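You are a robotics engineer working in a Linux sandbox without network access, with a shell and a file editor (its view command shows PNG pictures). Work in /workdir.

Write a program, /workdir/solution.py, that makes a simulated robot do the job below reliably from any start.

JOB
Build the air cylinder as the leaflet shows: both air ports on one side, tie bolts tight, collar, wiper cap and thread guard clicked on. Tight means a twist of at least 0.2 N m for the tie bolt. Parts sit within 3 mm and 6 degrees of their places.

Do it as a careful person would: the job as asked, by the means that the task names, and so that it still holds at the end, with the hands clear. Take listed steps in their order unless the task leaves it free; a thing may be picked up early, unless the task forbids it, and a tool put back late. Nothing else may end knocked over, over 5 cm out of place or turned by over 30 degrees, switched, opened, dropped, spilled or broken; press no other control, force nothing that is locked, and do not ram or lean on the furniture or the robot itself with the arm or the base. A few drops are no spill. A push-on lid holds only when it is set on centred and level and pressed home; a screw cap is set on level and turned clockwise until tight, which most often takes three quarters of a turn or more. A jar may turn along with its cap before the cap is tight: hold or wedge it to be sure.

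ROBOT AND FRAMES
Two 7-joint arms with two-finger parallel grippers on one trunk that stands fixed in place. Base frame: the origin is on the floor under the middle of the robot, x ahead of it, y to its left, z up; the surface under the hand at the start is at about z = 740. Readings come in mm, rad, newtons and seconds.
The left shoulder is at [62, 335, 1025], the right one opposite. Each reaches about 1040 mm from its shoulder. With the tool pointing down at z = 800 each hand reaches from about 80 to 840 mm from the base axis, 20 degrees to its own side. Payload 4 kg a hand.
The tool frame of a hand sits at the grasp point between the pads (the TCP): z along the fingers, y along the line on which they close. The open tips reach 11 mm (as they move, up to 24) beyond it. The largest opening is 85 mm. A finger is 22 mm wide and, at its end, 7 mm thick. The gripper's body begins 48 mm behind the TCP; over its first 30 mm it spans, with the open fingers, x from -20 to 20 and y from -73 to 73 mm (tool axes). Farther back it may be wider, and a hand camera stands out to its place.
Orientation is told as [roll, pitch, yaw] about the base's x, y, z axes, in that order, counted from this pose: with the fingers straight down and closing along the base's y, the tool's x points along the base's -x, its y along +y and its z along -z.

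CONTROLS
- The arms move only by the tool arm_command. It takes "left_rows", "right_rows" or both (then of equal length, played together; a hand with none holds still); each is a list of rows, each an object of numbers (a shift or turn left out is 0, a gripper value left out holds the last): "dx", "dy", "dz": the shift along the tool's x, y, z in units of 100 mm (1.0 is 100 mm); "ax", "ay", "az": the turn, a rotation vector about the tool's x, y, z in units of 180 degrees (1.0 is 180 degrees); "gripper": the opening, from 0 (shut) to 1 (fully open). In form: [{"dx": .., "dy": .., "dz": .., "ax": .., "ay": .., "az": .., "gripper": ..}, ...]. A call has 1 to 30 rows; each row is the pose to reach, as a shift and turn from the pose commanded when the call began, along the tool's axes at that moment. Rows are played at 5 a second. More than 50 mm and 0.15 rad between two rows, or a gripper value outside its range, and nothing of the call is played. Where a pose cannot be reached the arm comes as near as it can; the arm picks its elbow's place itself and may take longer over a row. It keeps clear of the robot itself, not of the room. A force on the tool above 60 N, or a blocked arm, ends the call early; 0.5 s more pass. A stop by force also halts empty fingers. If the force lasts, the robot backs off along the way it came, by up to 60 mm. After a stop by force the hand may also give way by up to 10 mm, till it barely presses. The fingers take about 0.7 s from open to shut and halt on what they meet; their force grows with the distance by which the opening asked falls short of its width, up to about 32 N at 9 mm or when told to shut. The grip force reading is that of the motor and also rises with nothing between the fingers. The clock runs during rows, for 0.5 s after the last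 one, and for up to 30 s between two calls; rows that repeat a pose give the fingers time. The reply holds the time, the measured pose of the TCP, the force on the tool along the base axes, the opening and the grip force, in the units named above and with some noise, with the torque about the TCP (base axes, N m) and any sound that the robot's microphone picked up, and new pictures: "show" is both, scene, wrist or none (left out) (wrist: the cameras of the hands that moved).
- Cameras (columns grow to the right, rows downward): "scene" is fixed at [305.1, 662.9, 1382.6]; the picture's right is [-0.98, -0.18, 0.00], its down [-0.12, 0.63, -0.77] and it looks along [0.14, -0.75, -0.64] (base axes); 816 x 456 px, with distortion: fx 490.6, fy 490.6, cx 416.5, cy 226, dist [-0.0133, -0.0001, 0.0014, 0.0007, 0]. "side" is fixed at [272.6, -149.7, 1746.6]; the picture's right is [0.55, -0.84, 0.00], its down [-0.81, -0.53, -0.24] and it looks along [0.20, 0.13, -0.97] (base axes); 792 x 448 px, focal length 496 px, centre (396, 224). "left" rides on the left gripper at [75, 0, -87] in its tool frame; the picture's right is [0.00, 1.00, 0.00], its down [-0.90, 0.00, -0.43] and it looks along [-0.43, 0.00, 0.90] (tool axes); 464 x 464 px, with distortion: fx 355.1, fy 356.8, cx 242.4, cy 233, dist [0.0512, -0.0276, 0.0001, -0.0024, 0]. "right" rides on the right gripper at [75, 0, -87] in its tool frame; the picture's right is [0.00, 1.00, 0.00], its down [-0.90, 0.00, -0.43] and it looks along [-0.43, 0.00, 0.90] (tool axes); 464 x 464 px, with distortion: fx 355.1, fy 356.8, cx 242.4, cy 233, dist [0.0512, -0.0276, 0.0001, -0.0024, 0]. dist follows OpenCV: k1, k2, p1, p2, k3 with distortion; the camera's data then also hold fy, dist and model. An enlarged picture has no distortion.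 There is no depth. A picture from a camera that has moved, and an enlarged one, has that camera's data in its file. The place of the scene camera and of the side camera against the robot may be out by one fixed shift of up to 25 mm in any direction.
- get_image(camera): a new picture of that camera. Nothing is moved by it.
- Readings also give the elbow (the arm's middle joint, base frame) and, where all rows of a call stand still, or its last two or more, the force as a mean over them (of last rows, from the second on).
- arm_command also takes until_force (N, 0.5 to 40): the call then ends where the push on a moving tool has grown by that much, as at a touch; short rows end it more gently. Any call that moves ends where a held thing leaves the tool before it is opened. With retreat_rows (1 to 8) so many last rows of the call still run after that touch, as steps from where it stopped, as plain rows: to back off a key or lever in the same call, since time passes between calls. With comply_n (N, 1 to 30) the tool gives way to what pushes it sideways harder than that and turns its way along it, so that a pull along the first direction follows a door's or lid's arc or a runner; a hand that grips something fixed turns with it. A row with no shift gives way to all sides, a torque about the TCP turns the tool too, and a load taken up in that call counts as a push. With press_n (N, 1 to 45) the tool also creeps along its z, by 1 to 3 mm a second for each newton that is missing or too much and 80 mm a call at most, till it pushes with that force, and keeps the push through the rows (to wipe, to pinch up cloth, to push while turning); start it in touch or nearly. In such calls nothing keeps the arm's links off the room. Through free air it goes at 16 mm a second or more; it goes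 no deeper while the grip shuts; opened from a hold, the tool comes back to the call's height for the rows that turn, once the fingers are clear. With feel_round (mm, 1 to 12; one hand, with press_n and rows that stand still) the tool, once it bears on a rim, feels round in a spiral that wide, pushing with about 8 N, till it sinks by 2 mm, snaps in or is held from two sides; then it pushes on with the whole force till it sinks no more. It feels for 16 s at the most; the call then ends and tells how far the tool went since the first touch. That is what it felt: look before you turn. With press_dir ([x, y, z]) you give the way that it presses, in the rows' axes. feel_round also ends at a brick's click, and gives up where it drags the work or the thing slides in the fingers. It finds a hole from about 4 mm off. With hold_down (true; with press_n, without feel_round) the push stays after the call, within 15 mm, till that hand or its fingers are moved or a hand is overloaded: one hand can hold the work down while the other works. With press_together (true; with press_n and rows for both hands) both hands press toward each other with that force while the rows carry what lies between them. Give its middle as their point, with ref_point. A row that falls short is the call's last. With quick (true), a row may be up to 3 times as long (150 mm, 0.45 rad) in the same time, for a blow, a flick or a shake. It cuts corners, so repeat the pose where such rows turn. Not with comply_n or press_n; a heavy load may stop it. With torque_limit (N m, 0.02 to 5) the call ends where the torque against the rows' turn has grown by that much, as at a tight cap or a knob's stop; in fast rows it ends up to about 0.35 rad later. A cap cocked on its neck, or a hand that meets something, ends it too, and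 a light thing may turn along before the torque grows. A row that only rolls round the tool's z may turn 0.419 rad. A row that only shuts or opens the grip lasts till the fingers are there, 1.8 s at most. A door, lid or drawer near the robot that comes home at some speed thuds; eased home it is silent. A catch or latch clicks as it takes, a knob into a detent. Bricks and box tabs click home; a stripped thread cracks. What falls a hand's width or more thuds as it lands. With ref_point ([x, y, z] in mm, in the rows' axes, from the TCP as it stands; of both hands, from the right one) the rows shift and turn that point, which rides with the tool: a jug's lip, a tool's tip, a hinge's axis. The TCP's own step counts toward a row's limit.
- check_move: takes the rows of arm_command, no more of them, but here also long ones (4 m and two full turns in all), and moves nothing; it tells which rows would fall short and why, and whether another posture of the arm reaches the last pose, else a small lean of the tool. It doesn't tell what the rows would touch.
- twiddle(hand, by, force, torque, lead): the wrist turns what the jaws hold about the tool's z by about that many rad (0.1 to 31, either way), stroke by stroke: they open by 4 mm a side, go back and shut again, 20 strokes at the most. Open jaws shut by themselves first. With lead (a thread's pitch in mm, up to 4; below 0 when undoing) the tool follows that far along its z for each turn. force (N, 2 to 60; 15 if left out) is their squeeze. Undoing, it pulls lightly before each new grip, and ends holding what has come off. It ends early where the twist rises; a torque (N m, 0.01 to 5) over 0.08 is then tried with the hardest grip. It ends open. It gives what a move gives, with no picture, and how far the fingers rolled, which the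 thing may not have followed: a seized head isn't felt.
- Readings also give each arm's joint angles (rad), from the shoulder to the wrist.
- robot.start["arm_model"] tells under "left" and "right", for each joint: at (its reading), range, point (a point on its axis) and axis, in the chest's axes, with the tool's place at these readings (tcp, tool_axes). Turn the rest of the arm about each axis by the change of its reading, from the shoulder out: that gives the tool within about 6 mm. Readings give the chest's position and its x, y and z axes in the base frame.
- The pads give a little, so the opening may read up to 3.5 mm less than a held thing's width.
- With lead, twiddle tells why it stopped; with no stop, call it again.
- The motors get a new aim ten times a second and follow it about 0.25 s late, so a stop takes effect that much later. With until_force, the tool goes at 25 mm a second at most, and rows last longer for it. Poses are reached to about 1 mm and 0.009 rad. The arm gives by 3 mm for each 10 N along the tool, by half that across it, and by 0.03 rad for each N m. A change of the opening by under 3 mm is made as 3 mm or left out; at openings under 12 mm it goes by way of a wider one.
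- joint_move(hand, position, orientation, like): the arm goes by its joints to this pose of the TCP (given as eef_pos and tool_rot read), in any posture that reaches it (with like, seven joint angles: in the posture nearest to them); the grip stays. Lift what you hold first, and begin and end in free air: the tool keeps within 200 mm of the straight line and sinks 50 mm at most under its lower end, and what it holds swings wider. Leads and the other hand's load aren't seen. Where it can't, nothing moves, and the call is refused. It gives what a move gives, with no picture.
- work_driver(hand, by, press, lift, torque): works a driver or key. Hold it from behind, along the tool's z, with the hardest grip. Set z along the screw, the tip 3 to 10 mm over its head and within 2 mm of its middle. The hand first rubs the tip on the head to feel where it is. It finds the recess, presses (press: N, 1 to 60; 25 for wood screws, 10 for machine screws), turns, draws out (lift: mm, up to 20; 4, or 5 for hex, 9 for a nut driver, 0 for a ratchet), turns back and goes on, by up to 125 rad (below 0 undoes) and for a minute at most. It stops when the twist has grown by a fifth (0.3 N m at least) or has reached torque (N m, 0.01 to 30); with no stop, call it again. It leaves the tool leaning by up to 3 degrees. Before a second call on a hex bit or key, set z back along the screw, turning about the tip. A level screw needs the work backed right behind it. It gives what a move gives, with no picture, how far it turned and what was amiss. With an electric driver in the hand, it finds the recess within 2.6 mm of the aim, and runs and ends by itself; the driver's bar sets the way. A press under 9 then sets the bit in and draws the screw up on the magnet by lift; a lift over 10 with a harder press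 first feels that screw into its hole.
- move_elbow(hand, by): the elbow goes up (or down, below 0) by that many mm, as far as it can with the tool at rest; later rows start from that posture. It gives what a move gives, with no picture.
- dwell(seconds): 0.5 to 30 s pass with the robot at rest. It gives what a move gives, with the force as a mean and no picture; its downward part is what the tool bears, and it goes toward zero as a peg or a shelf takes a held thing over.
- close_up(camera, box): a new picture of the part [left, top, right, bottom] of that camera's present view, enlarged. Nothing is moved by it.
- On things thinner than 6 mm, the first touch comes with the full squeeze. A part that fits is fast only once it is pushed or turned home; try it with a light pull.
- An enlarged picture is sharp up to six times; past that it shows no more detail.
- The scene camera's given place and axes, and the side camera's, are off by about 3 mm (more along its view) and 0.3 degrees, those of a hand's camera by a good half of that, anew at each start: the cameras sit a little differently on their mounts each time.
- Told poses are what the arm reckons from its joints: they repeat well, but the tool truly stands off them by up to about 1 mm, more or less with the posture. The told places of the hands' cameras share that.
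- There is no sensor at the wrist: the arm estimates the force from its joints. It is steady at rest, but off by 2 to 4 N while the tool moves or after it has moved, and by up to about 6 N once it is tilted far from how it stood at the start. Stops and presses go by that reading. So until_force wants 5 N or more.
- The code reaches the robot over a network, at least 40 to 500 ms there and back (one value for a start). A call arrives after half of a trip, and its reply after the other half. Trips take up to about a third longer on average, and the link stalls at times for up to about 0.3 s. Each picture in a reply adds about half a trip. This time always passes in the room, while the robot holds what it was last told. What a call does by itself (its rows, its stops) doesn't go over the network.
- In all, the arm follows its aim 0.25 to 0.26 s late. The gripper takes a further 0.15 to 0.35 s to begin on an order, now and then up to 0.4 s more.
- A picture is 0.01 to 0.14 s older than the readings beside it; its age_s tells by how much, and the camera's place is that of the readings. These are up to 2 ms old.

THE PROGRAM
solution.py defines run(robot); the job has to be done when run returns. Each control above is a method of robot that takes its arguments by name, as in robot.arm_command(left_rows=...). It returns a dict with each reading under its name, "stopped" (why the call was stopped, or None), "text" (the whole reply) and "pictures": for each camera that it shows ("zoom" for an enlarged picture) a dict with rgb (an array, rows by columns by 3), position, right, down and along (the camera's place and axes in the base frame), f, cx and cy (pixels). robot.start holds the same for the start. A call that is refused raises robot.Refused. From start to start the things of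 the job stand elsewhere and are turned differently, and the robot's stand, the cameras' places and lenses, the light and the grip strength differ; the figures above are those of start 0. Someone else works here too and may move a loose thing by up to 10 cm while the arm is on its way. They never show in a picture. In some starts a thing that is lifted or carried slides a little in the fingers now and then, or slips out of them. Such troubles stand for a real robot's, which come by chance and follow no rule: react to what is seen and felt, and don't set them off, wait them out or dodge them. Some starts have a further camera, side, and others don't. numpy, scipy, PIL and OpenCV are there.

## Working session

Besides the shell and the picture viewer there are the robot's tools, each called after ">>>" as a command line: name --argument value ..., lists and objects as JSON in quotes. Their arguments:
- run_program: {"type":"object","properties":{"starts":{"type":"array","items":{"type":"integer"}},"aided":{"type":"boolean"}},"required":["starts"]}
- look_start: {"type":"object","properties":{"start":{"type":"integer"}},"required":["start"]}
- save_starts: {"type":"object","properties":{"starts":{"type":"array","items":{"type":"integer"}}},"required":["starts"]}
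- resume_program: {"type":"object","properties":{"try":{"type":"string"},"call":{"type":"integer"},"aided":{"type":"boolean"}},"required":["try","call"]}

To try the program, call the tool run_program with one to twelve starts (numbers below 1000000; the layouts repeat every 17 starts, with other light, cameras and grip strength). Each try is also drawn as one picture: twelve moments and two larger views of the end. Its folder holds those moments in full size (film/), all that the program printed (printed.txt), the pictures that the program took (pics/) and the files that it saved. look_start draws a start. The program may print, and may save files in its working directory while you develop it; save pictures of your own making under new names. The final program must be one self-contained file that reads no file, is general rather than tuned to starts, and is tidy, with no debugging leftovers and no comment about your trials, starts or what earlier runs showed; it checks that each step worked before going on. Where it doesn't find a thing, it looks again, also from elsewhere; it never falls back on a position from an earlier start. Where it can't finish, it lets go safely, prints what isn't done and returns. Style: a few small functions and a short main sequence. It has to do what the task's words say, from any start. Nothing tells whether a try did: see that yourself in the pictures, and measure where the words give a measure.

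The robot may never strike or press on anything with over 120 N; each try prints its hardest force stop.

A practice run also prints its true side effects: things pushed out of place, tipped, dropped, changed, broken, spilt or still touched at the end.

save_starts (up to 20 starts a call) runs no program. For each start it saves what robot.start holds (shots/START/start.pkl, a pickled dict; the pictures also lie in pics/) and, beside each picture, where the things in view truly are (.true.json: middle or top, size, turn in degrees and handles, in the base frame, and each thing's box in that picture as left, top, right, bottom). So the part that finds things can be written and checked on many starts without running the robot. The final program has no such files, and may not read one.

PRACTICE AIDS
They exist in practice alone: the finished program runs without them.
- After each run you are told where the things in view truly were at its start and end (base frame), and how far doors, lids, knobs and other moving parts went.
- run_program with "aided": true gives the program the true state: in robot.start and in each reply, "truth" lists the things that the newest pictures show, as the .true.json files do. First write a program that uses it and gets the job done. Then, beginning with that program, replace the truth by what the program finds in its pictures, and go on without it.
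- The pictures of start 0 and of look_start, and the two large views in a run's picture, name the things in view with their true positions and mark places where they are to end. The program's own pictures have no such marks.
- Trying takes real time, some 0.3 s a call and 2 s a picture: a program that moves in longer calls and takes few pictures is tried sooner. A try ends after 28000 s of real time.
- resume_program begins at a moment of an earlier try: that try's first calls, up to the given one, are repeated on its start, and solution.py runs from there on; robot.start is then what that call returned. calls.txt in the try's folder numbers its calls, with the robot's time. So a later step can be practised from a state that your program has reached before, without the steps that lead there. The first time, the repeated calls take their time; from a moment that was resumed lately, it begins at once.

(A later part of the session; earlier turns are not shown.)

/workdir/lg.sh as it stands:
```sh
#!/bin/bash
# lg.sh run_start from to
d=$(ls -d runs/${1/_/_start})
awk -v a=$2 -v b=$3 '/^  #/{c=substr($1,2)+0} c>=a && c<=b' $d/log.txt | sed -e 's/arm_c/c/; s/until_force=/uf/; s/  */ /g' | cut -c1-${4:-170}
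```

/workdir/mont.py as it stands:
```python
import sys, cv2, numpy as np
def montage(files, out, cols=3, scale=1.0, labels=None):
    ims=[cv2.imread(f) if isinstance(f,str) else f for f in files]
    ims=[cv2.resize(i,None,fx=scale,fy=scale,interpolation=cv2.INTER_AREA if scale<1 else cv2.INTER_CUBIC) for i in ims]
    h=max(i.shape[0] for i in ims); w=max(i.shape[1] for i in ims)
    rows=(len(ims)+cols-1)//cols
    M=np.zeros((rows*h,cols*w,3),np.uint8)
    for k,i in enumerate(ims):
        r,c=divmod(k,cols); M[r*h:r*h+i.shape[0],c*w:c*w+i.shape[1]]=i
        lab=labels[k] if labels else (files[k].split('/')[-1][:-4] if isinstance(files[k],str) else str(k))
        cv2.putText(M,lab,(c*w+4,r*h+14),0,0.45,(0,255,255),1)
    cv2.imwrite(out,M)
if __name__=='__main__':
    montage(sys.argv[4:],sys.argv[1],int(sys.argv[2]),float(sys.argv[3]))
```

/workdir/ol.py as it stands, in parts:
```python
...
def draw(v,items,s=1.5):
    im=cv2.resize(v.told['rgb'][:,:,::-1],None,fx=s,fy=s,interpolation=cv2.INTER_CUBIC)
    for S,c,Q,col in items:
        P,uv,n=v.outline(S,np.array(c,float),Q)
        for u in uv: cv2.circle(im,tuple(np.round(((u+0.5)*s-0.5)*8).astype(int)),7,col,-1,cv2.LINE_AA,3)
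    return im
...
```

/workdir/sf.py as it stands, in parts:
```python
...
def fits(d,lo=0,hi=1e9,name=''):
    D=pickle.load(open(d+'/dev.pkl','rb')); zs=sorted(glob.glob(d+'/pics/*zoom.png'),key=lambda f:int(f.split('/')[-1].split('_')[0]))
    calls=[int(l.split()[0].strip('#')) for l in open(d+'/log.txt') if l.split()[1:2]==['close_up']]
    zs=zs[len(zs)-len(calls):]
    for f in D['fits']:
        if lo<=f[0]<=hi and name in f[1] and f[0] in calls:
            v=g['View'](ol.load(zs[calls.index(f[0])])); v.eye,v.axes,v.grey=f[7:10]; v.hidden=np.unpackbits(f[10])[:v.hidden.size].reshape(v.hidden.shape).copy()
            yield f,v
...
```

View /workdir/m1.png

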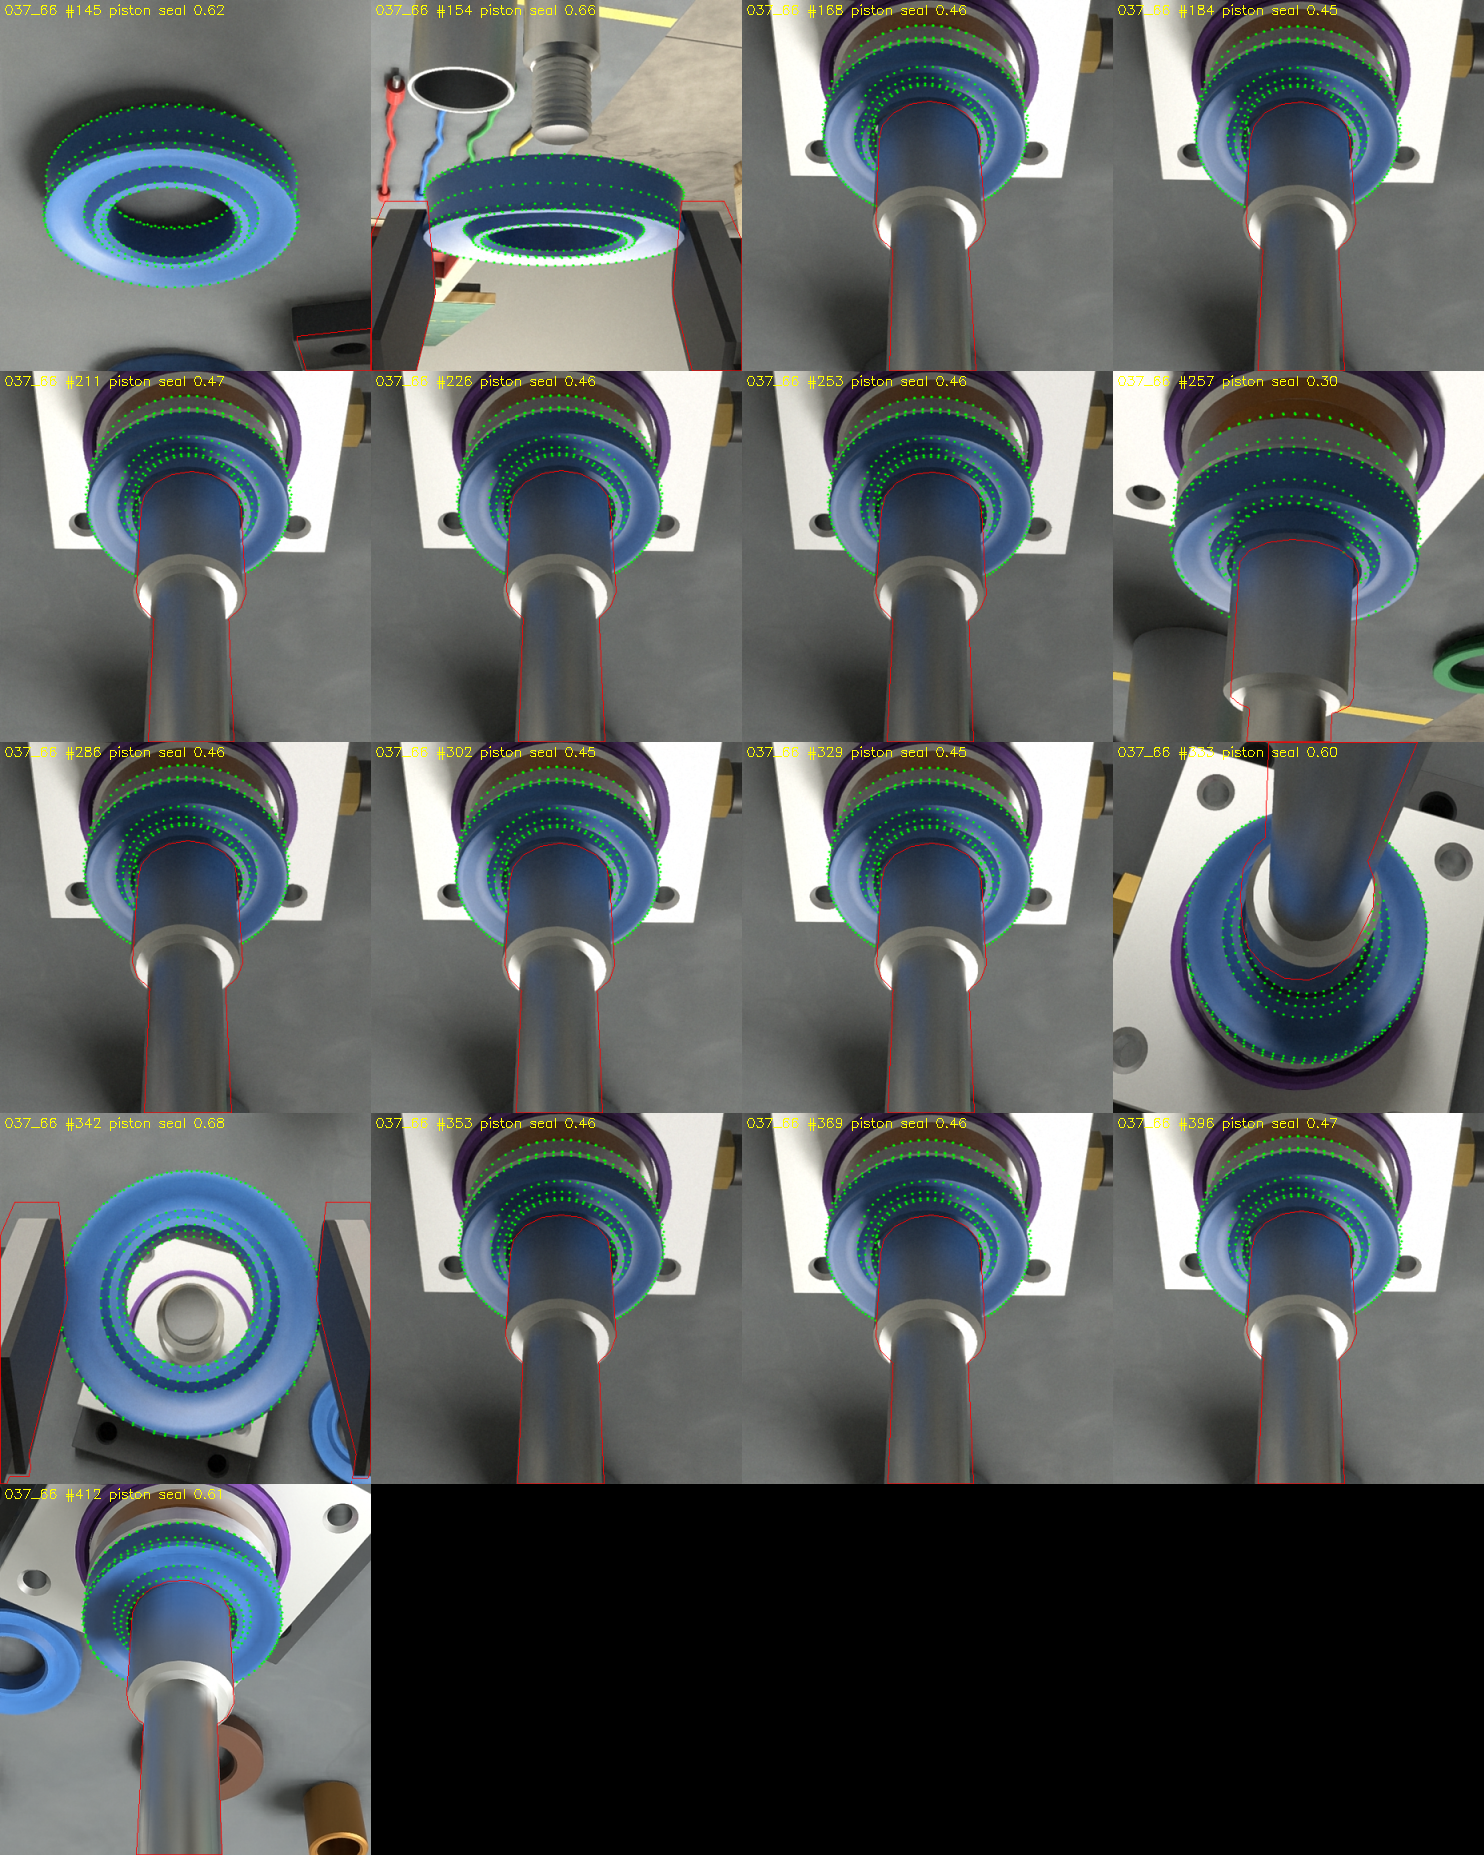

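```bash
cd /workdir; ./lg.sh 037_66 413 425 150 | grep -v -E 'get_im|close_up|fit base'; ./lg.sh 037_66 798 806 150;  ./lg.sh 037_66 834 842 150; echo; ./lg.sh 037_59 104 116 150; ./lg.sh 037_59 612 770 150 | grep -v -E 'joint|uf12|get_im|close_up|fit head|judged|inspect'; grep '<< survey' runs/037_start59/log.txt | sed -e 's/rack.*;//' 
```

```text
 #413 c l t1179.8 n3 p[518.8, 12.7, 973.8] F[-0.8, 0.0, 0.6] w85.2
 #414 joint l t1185.8 n0 p[239.9, 329.9, 1120.2] F[0.0, 1.3, 0.8] w85.2
 #415 c l t1187.1 n2 uf12 p[240.1, 329.9, 1120.1] F[0.0, 1.3, 1.0] w85.2
 #416 joint r t1193.6 n0 p[556.7, -11.0, 973.4] F[-2.5, -1.8, 1.7] w85.2
 #417 c r t1198.7 n4 uf12 p[556.6, -11.2, 873.7] F[-1.0, 0.8, 1.0] w85.2
>> pick guide ring [ 468.03 -377.69 740. ] right cost 4.0 lean 0.75 rise 0
 #419 c r t1201.3 n4 p[556.5, -11.2, 973.9] F[-2.1, 0.5, 1.2] w85.2
 #420 joint r t1210.4 n0 p[466.6, -371.0, 975.1] F[-3.7, -1.4, 1.7] w85.2
 #421 c r t1217.9 n6 uf12 p[465.9, -370.7, 814.2] F[-1.8, -1.9, 2.3] w63.1
 fit guide ring [ 467.4 -378.05 739.62] moved [-0.63 -0.35 -0.38] rot [ 0. -0. -0.] score 0.74 col 0.92 vis 1.00
 #423 c r t1219.8 n2 p[466.2, -371.3, 804.1] F[-4.1, -4.6, 2.4] w63.1
 #424 c r t1222.0 n12 uf6 p[465.6, -371.1, 786.9] F[-4.3, -1.3, 1.6] w63.1 STOP stopped in row 7 (right hand): the force on the tool changed by as muc
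!! Trouble: the fingers do not get down round the guide ring
>> survey 
 #425 c r t1224.1 n6 p[465.7, -370.8, 974.6] F[-3.0, -0.5, 2.1] w63.1
 #798 c r t2226.6 n2 uf12 p[577.7, -38.5, 1033.7] F[-2.3, 0.2, 1.3] w85.2
 #799 close_up right
 fit head [559.73 34.5 872.73] moved [ 0.61 -0.66 1.73] rot [ 0. 0. 179.9] score 0.58 col 0.71 vis 0.64
 #800 close_up right
 fit tie bolt [589.4 5.55 771.78] moved [-0.47 0.91 0.28] rot [ 0.4 0.2 179.8] score 0.59 col 1.00 vis 1.00
<< inspect (array([-0.27, 1.11, 1.78]), array([ 0.4, 0.2, -0.1]))
 judged 0.59 dz 1.5 col 1.00 vis 1.00
==== step 16 mount ('tie bolt', 30, 3) call 800 t 2226.6 real 957
>> pick tie bolt [ 718.21 -330.6 745.5 ] right cost 2.4 lean 0.3 rise 0
 #801 joint r t2230.7 n0 p[715.6, -334.4, 973.1] F[-1.1, -1.4, 0.6] w85.2
 #802 c r t2232.1 n2 uf12 p[714.8, -333.6, 963.8] F[-2.6, 1.3, 1.1] w39.1
 #803 close_up right
 fit tie bolt [ 717.88 -330.33 746.16] moved [-0.33 0.27 0.66] rot [ 0. 0. -0.6] score 0.49 col 1.00 vis 1.00
 #804 c r t2234.0 n2 p[715.1, -333.7, 953.8] F[-2.5, -0.5, 4.7] w39.1
 #805 c r t2236.5 n12 uf6 p[715.2, -333.7, 930.4] F[0.3, -1.4, 0.6] w39.1 STOP stopped in row 8 (right hand): the force on the tool changed by as muc
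!! Trouble: the fingers do not get down round the tie bolt
>> survey 
 #806 c r t2238.0 n3 p[714.7, -332.9, 973.3] F[-0.9, -0.4, 2.5] w39.1
 #834 c r t2307.8 n2 uf12 p[484.5, 65.6, 1033.6] F[-3.5, -1.0, 1.7] w85.2
 #835 close_up right
 fit head [558.79 34.81 871.46] moved [-0.58 -0.16 0.46] rot [ 0. -0. 179.8] score 0.56 col 0.99 vis 0.54
 #836 close_up right
<< inspect None
 judged 0.10 dz 10.5 col 1.00 vis 1.00
>> pick tie bolt [ 718.2 -330.6 745.5] right cost 2.6 lean 0.3 rise 0
 #837 joint r t2312.3 n0 p[715.0, -327.8, 973.6] F[-3.3, -0.3, 3.2] w85.2
 #838 c r t2313.8 n2 uf12 p[715.0, -327.6, 963.3] F[-3.3, -2.3, 0.5] w38.9
 #839 close_up right
 fit tie bolt [ 717.84 -330.45 745.55] moved [-0.35 0.16 0.05] rot [ 0. 0. -0.6] score 0.52 col 1.00 vis 1.00
 #840 c r t2315.6 n2 p[714.3, -326.8, 953.5] F[-4.2, 1.2, 1.8] w38.9
 #841 c r t2317.1 n12 uf6 p[714.8, -326.9, 949.7] F[-3.8, -2.5, 1.4] w38.9 STOP stopped in row 3 (right hand): the force on the tool changed by as muc
!! Trouble: the fingers do not get down round the tie bolt
>> survey 
 #842 c r t2318.4 n2 p[714.9, -326.4, 973.3] F[-4.3, -2.4, 1.9] w38.9

 #104 close_up right
 fit bumper ring [ 327.47 -223.91 740.48] moved [ 1.25 -0.11 0.48] rot [ 0. -0. -0.] score 0.75 col 0.98 vis 1.00
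 #105 c r t297.1 n2 p[329.0, -222.5, 807.6] F[0.0, 0.3, 1.8] w54.4
 #106 c r t300.2 n12 uf6 p[329.3, -222.5, 768.1] F[0.0, 0.1, 0.5] w54.1
 #107 c r t302.2 n4 p[329.8, -221.6, 769.4] F[-1.5, 0.5, 4.9] w32.5
 #108 c r t303.5 n6 p[329.5, -222.8, 782.0] F[-0.7, -0.8, 1.3] w31.3 STOP stopped in row 4 (right hand): the held thing left the tool; the comma
 #109 c r t304.9 n3 p[330.3, -222.2, 787.3] F[-0.4, 1.0, -0.1] w31.3
 #110 c r t306.4 n4 p[329.5, -222.7, 818.0] F[-1.1, -0.2, 0.3] w31.3
>> put goal [408.1 -31.16 780. ] entry 785
 #111 c r t308.4 n6 p[329.6, -222.4, 989.0] F[-0.8, -0.1, 0.8] w31.3
 #112 joint r t311.1 n0 p[411.5, -29.6, 989.2] F[-0.9, -0.6, -0.5] w31.3
 #113 c r t318.5 n6 uf12 p[410.9, -29.8, 826.0] F[-0.5, -0.4, 0.8] w31.3
>> measure_load 
 #114 close_up right
 fit bumper ring [410.56 -29.66 798.22] moved [2.78 1.26 1.13] rot [ 1.5 -2.3 -20.6] score 0.05 col 0.04 vis 0.88
!! Trouble: the bumper ring is not seen in the fingers
 #115 c r t321.1 n6 p[411.2, -29.8, 989.2] F[-0.8, -0.3, 0.6] w31.3
 #116 joint r t323.7 n0 p[329.2, -222.0, 988.7] F[-0.4, 0.5, 0.4] w31.3
 fit wiper cap [407.3 -31.05 909.32] moved [-0.83 0.04 0.32] rot [ 0. 1.8 -175.3] score 0.62 col 0.95 vis 0.67
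==== step 20 mount ('thread guard', 185) call 615 t 1510.7 real 662
>> pick thread guard [ 468.47 -464.34 740. ] right cost 1.3 lean 0.15 rise 0
 fit thread guard [ 470.54 -465.4 740.05] moved [ 2.07 -1.07 0.05] rot [ 0. 0. -0.] score 0.58 col 0.97 vis 1.00
 #619 c r t1526.9 n2 p[472.8, -465.9, 810.4] F[-0.7, 1.5, 0.3] w33.7
 #620 c r t1530.0 n12 uf6 p[473.3, -466.0, 770.0] F[0.2, 0.5, 0.4] w33.7
 #621 c r t1532.2 n4 p[473.4, -466.0, 770.2] F[0.5, 0.3, 0.9] w18.9
 #622 c r t1534.0 n6 p[473.1, -465.8, 790.0] F[0.6, 1.3, -0.2] w18.9
 #623 c r t1535.6 n4 p[473.3, -466.4, 820.8] F[-0.1, 1.1, 0.9] w18.9
>> put goal [407.32 -30.99 925. ] entry 940
 #624 c r t1537.5 n6 p[472.7, -466.4, 990.8] F[-0.9, 1.5, -0.1] w18.9
 #626 c r t1542.7 n4 p[442.7, -79.7, 990.3] F[0.7, 0.9, -0.3] w26.9
!! Trouble: the thread guard slipped out of the fingers
>> survey 
<< survey missing [] rack [ 563. -141. 740.] base [407. -31. 740.] 0.00; barrel seal [407. -31. 774.] 0.00; bumper ring [407. -31. 780.] 0.00; piston 
>> pick thread guard [648.34 -12.86 740. ] right cost 17.3 lean 0.15 rise 0
 fit thread guard [650.75 -14.95 739.69] moved [ 2.41 -2.09 -0.31] rot [ 0. -0. -0.] score 0.18 col 0.97 vis 0.95
 #660 c r t1617.5 n2 p[647.4, -15.0, 809.9] F[0.3, 1.6, -0.2] w32.8
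 #661 c r t1620.6 n12 uf6 p[648.1, -14.5, 771.6] F[-1.4, 1.3, 3.6] w32.8
 #662 c r t1622.6 n4 p[648.0, -14.8, 770.0] F[-1.5, 0.2, 1.8] w17.2
 #663 c r t1624.5 n6 p[648.2, -15.0, 789.8] F[1.0, 0.9, 0.7] w17.2
 #664 c r t1626.1 n4 p[648.3, -15.4, 820.0] F[0.4, 1.1, 0.1] w17.2
>> put goal [407.6 -30.65 925. ] entry 940
 #665 c r t1628.0 n6 p[648.3, -14.9, 991.0] F[1.0, 1.5, -0.1] w17.2
>> measure_load 
 fit thread guard [408.46 -30.21 952.33] moved [ 1.09 0.76 -0.06] rot [ 0.9 -2.9 4.6] score 0.17 col 0.88 vis 0.61
!! Trouble: the thread guard is not seen in the fingers
 #669 c r t1634.0 n2 p[404.9, -30.8, 990.6] F[1.4, 1.9, 0.0] w17.2
 #672 c r t1649.7 n19 uf6 p[647.7, -14.4, 770.2] F[-0.9, 1.7, 1.0] w17.2 STOP stopped in row 19 (right hand): the force on the tool changed by as mu
 #673 c r t1651.6 n4 p[647.9, -14.4, 770.5] F[-0.5, 1.7, 1.1] w33.2
 #674 c r t1653.3 n5 p[647.8, -14.3, 795.2] F[0.2, 1.4, 1.3] w33.2
>> survey 
 #675 c r t1655.5 n6 p[647.8, -14.0, 973.1] F[0.5, 1.2, 0.7] w33.2
<< survey missing [] rack [ 563. -141. 740.] base [408. -31. 740.] 0.00; barrel seal [408. -31. 774.] 0.00; bumper ring [408. -31. 780.] 0.00; piston 
>> pick thread guard [648.74 -12.86 740. ] right cost 18.5 lean 0.07 rise 0
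 fit thread guard [653.24 -13.48 739.61] moved [ 4.5 -0.62 -0.39] rot [-0. 0. 0.] score 0.29 col 0.97 vis 1.00
 #709 c r t1742.4 n2 p[652.2, -13.4, 809.3] F[0.4, 0.8, -0.8] w33.2
 #710 c r t1745.6 n12 uf6 p[651.8, -13.4, 774.0] F[-0.1, 0.9, 1.0] w33.2 STOP stopped in row 12 (right hand): the force on the tool changed by as mu
!! Trouble: the fingers do not get down round the thread guard
>> survey 
 #711 c r t1747.6 n6 p[651.4, -13.0, 972.6] F[-0.3, 0.9, 0.7] w33.2
<< survey missing [] rack [ 563. -141. 740.] base [408. -31. 740.] 0.00; barrel seal [408. -31. 774.] 0.00; bumper ring [408. -31. 780.] 0.00; piston 
>> set_aside 
>> pick thread guard [650.1 -12.33 739.61] right cost 19.1 lean 0.6 rise 0
 fit thread guard [653.51 -13.56 738.53] moved [ 3.42 -1.23 -1.08] rot [-0. 0. 0.] score 0.22 col 0.98 vis 0.90
 #745 c r t1836.7 n2 p[644.9, -13.1, 809.6] F[-0.1, 2.0, 1.1] w32.8
 #746 c r t1839.8 n12 uf6 p[645.3, -12.6, 769.5] F[0.1, 2.6, 2.7] w32.8
 #747 c r t1841.7 n4 p[646.1, -13.4, 770.2] F[0.9, 1.5, 3.4] w16.8
 #748 c r t1843.6 n6 p[645.6, -13.8, 789.3] F[0.3, 2.9, 1.5] w16.8
 #749 c r t1845.1 n4 p[645.1, -14.0, 820.0] F[0.6, 1.7, 0.9] w16.8
>> put goal [533.62 -3.29 740. ] entry 740
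 #750 c r t1847.1 n6 p[645.5, -13.5, 992.0] F[0.4, 2.0, 2.1] w16.8
>> measure_load 
 fit thread guard [531.59 -1.09 751.54] moved [-1.57 2.06 -0.17] rot [ -9.1 -4.3 120.4] score 0.46 col 0.14 vis 0.74
<< load [ 9.73 0.18 31.91] world tilt [ -9.1 -4.3 120.4]
 #756 c r t1870.2 n3 p[541.4, -16.6, 774.5] F[-1.8, 2.6, 0.7] w16.8
 #757 c r t1871.9 n4 uf6 p[541.9, -16.3, 769.1] F[-3.2, 1.1, 4.3] w16.8
 #758 c r t1874.3 n4 p[542.0, -16.4, 769.2] F[-2.8, 2.8, 0.5] w33.2
 #759 c r t1876.0 n5 p[541.0, -16.7, 792.0] F[-2.1, 2.2, -0.1] w33.2
>> pick thread guard [533.62 -3.29 740. ] right cost 0.8 lean 0.0 rise 0
 #760 c r t1878.0 n6 p[540.3, -16.2, 973.8] F[-3.0, 2.3, -0.6] w33.2
 #761 c r t1879.2 n2 p[541.7, -16.4, 975.3] F[-2.8, 3.3, -1.1] w33.2
 fit thread guard [538.22 -11.69 739.86] moved [ 4.6 -8.41 -0.14] rot [-0. -0. 0.] score 0.09 col 0.89 vis 1.00
!! Trouble: the thread guard is not where it was
>> survey 
 #765 c r t1891.1 n5 p[533.4, -3.7, 971.3] F[-0.1, 1.1, 0.3] w33.2
<< survey missing []  piston rod [ 465. -238.  740.] 0.00
<< survey missing []  bumper ring [ 326. -224.  740.] 0.00
<< survey missing []  thread guard [648. -13. 740.] 0.00
<< survey missing []  thread guard [649. -13. 740.] 0.00
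<< survey missing []  thread guard [650. -12. 740.] 0.00
<< survey missing []  thread guard [541. -15. 740.] 0.00
<< survey missing []  thread guard [542. -15. 740.] 0.00
<< survey missing []  thread guard [547. -23. 740.] 0.00
<< survey missing []  thread guard [551. -26. 740.] 0.00
```

```bash
cd /workdir; python3 - <<'E'
import sf,ol,cv2
from mont import montage
g=sf.g; ims=[];labs=[]
for d,lo,hi,n in (('runs/037_start66',413,425,'guide'),('runs/037_start66',798,806,'bolt'),('runs/037_start66',834,842,'bolt'),('runs/037_start59',104,116,'bumper'),('runs/037_start59',612,950,'guard')):
    for f,v in sf.fits(d,lo,hi,n):
        if f[6]<0.15 and f[2][2]>900 and f[2][2]<935 and n=='guard': continue
        ims.append(ol.draw(v,[(g['Part'](f[1],f[4],f[5]).gauge,f[4],f[5],(0,255,0))],1.0)); labs.append(f'{d[-2:]} #{f[0]} {f[1]} {f[6]:.2f}')
montage(ims[:16],'m1.png',4,0.75,labs[:16])
E
```

```text
(no output)
```

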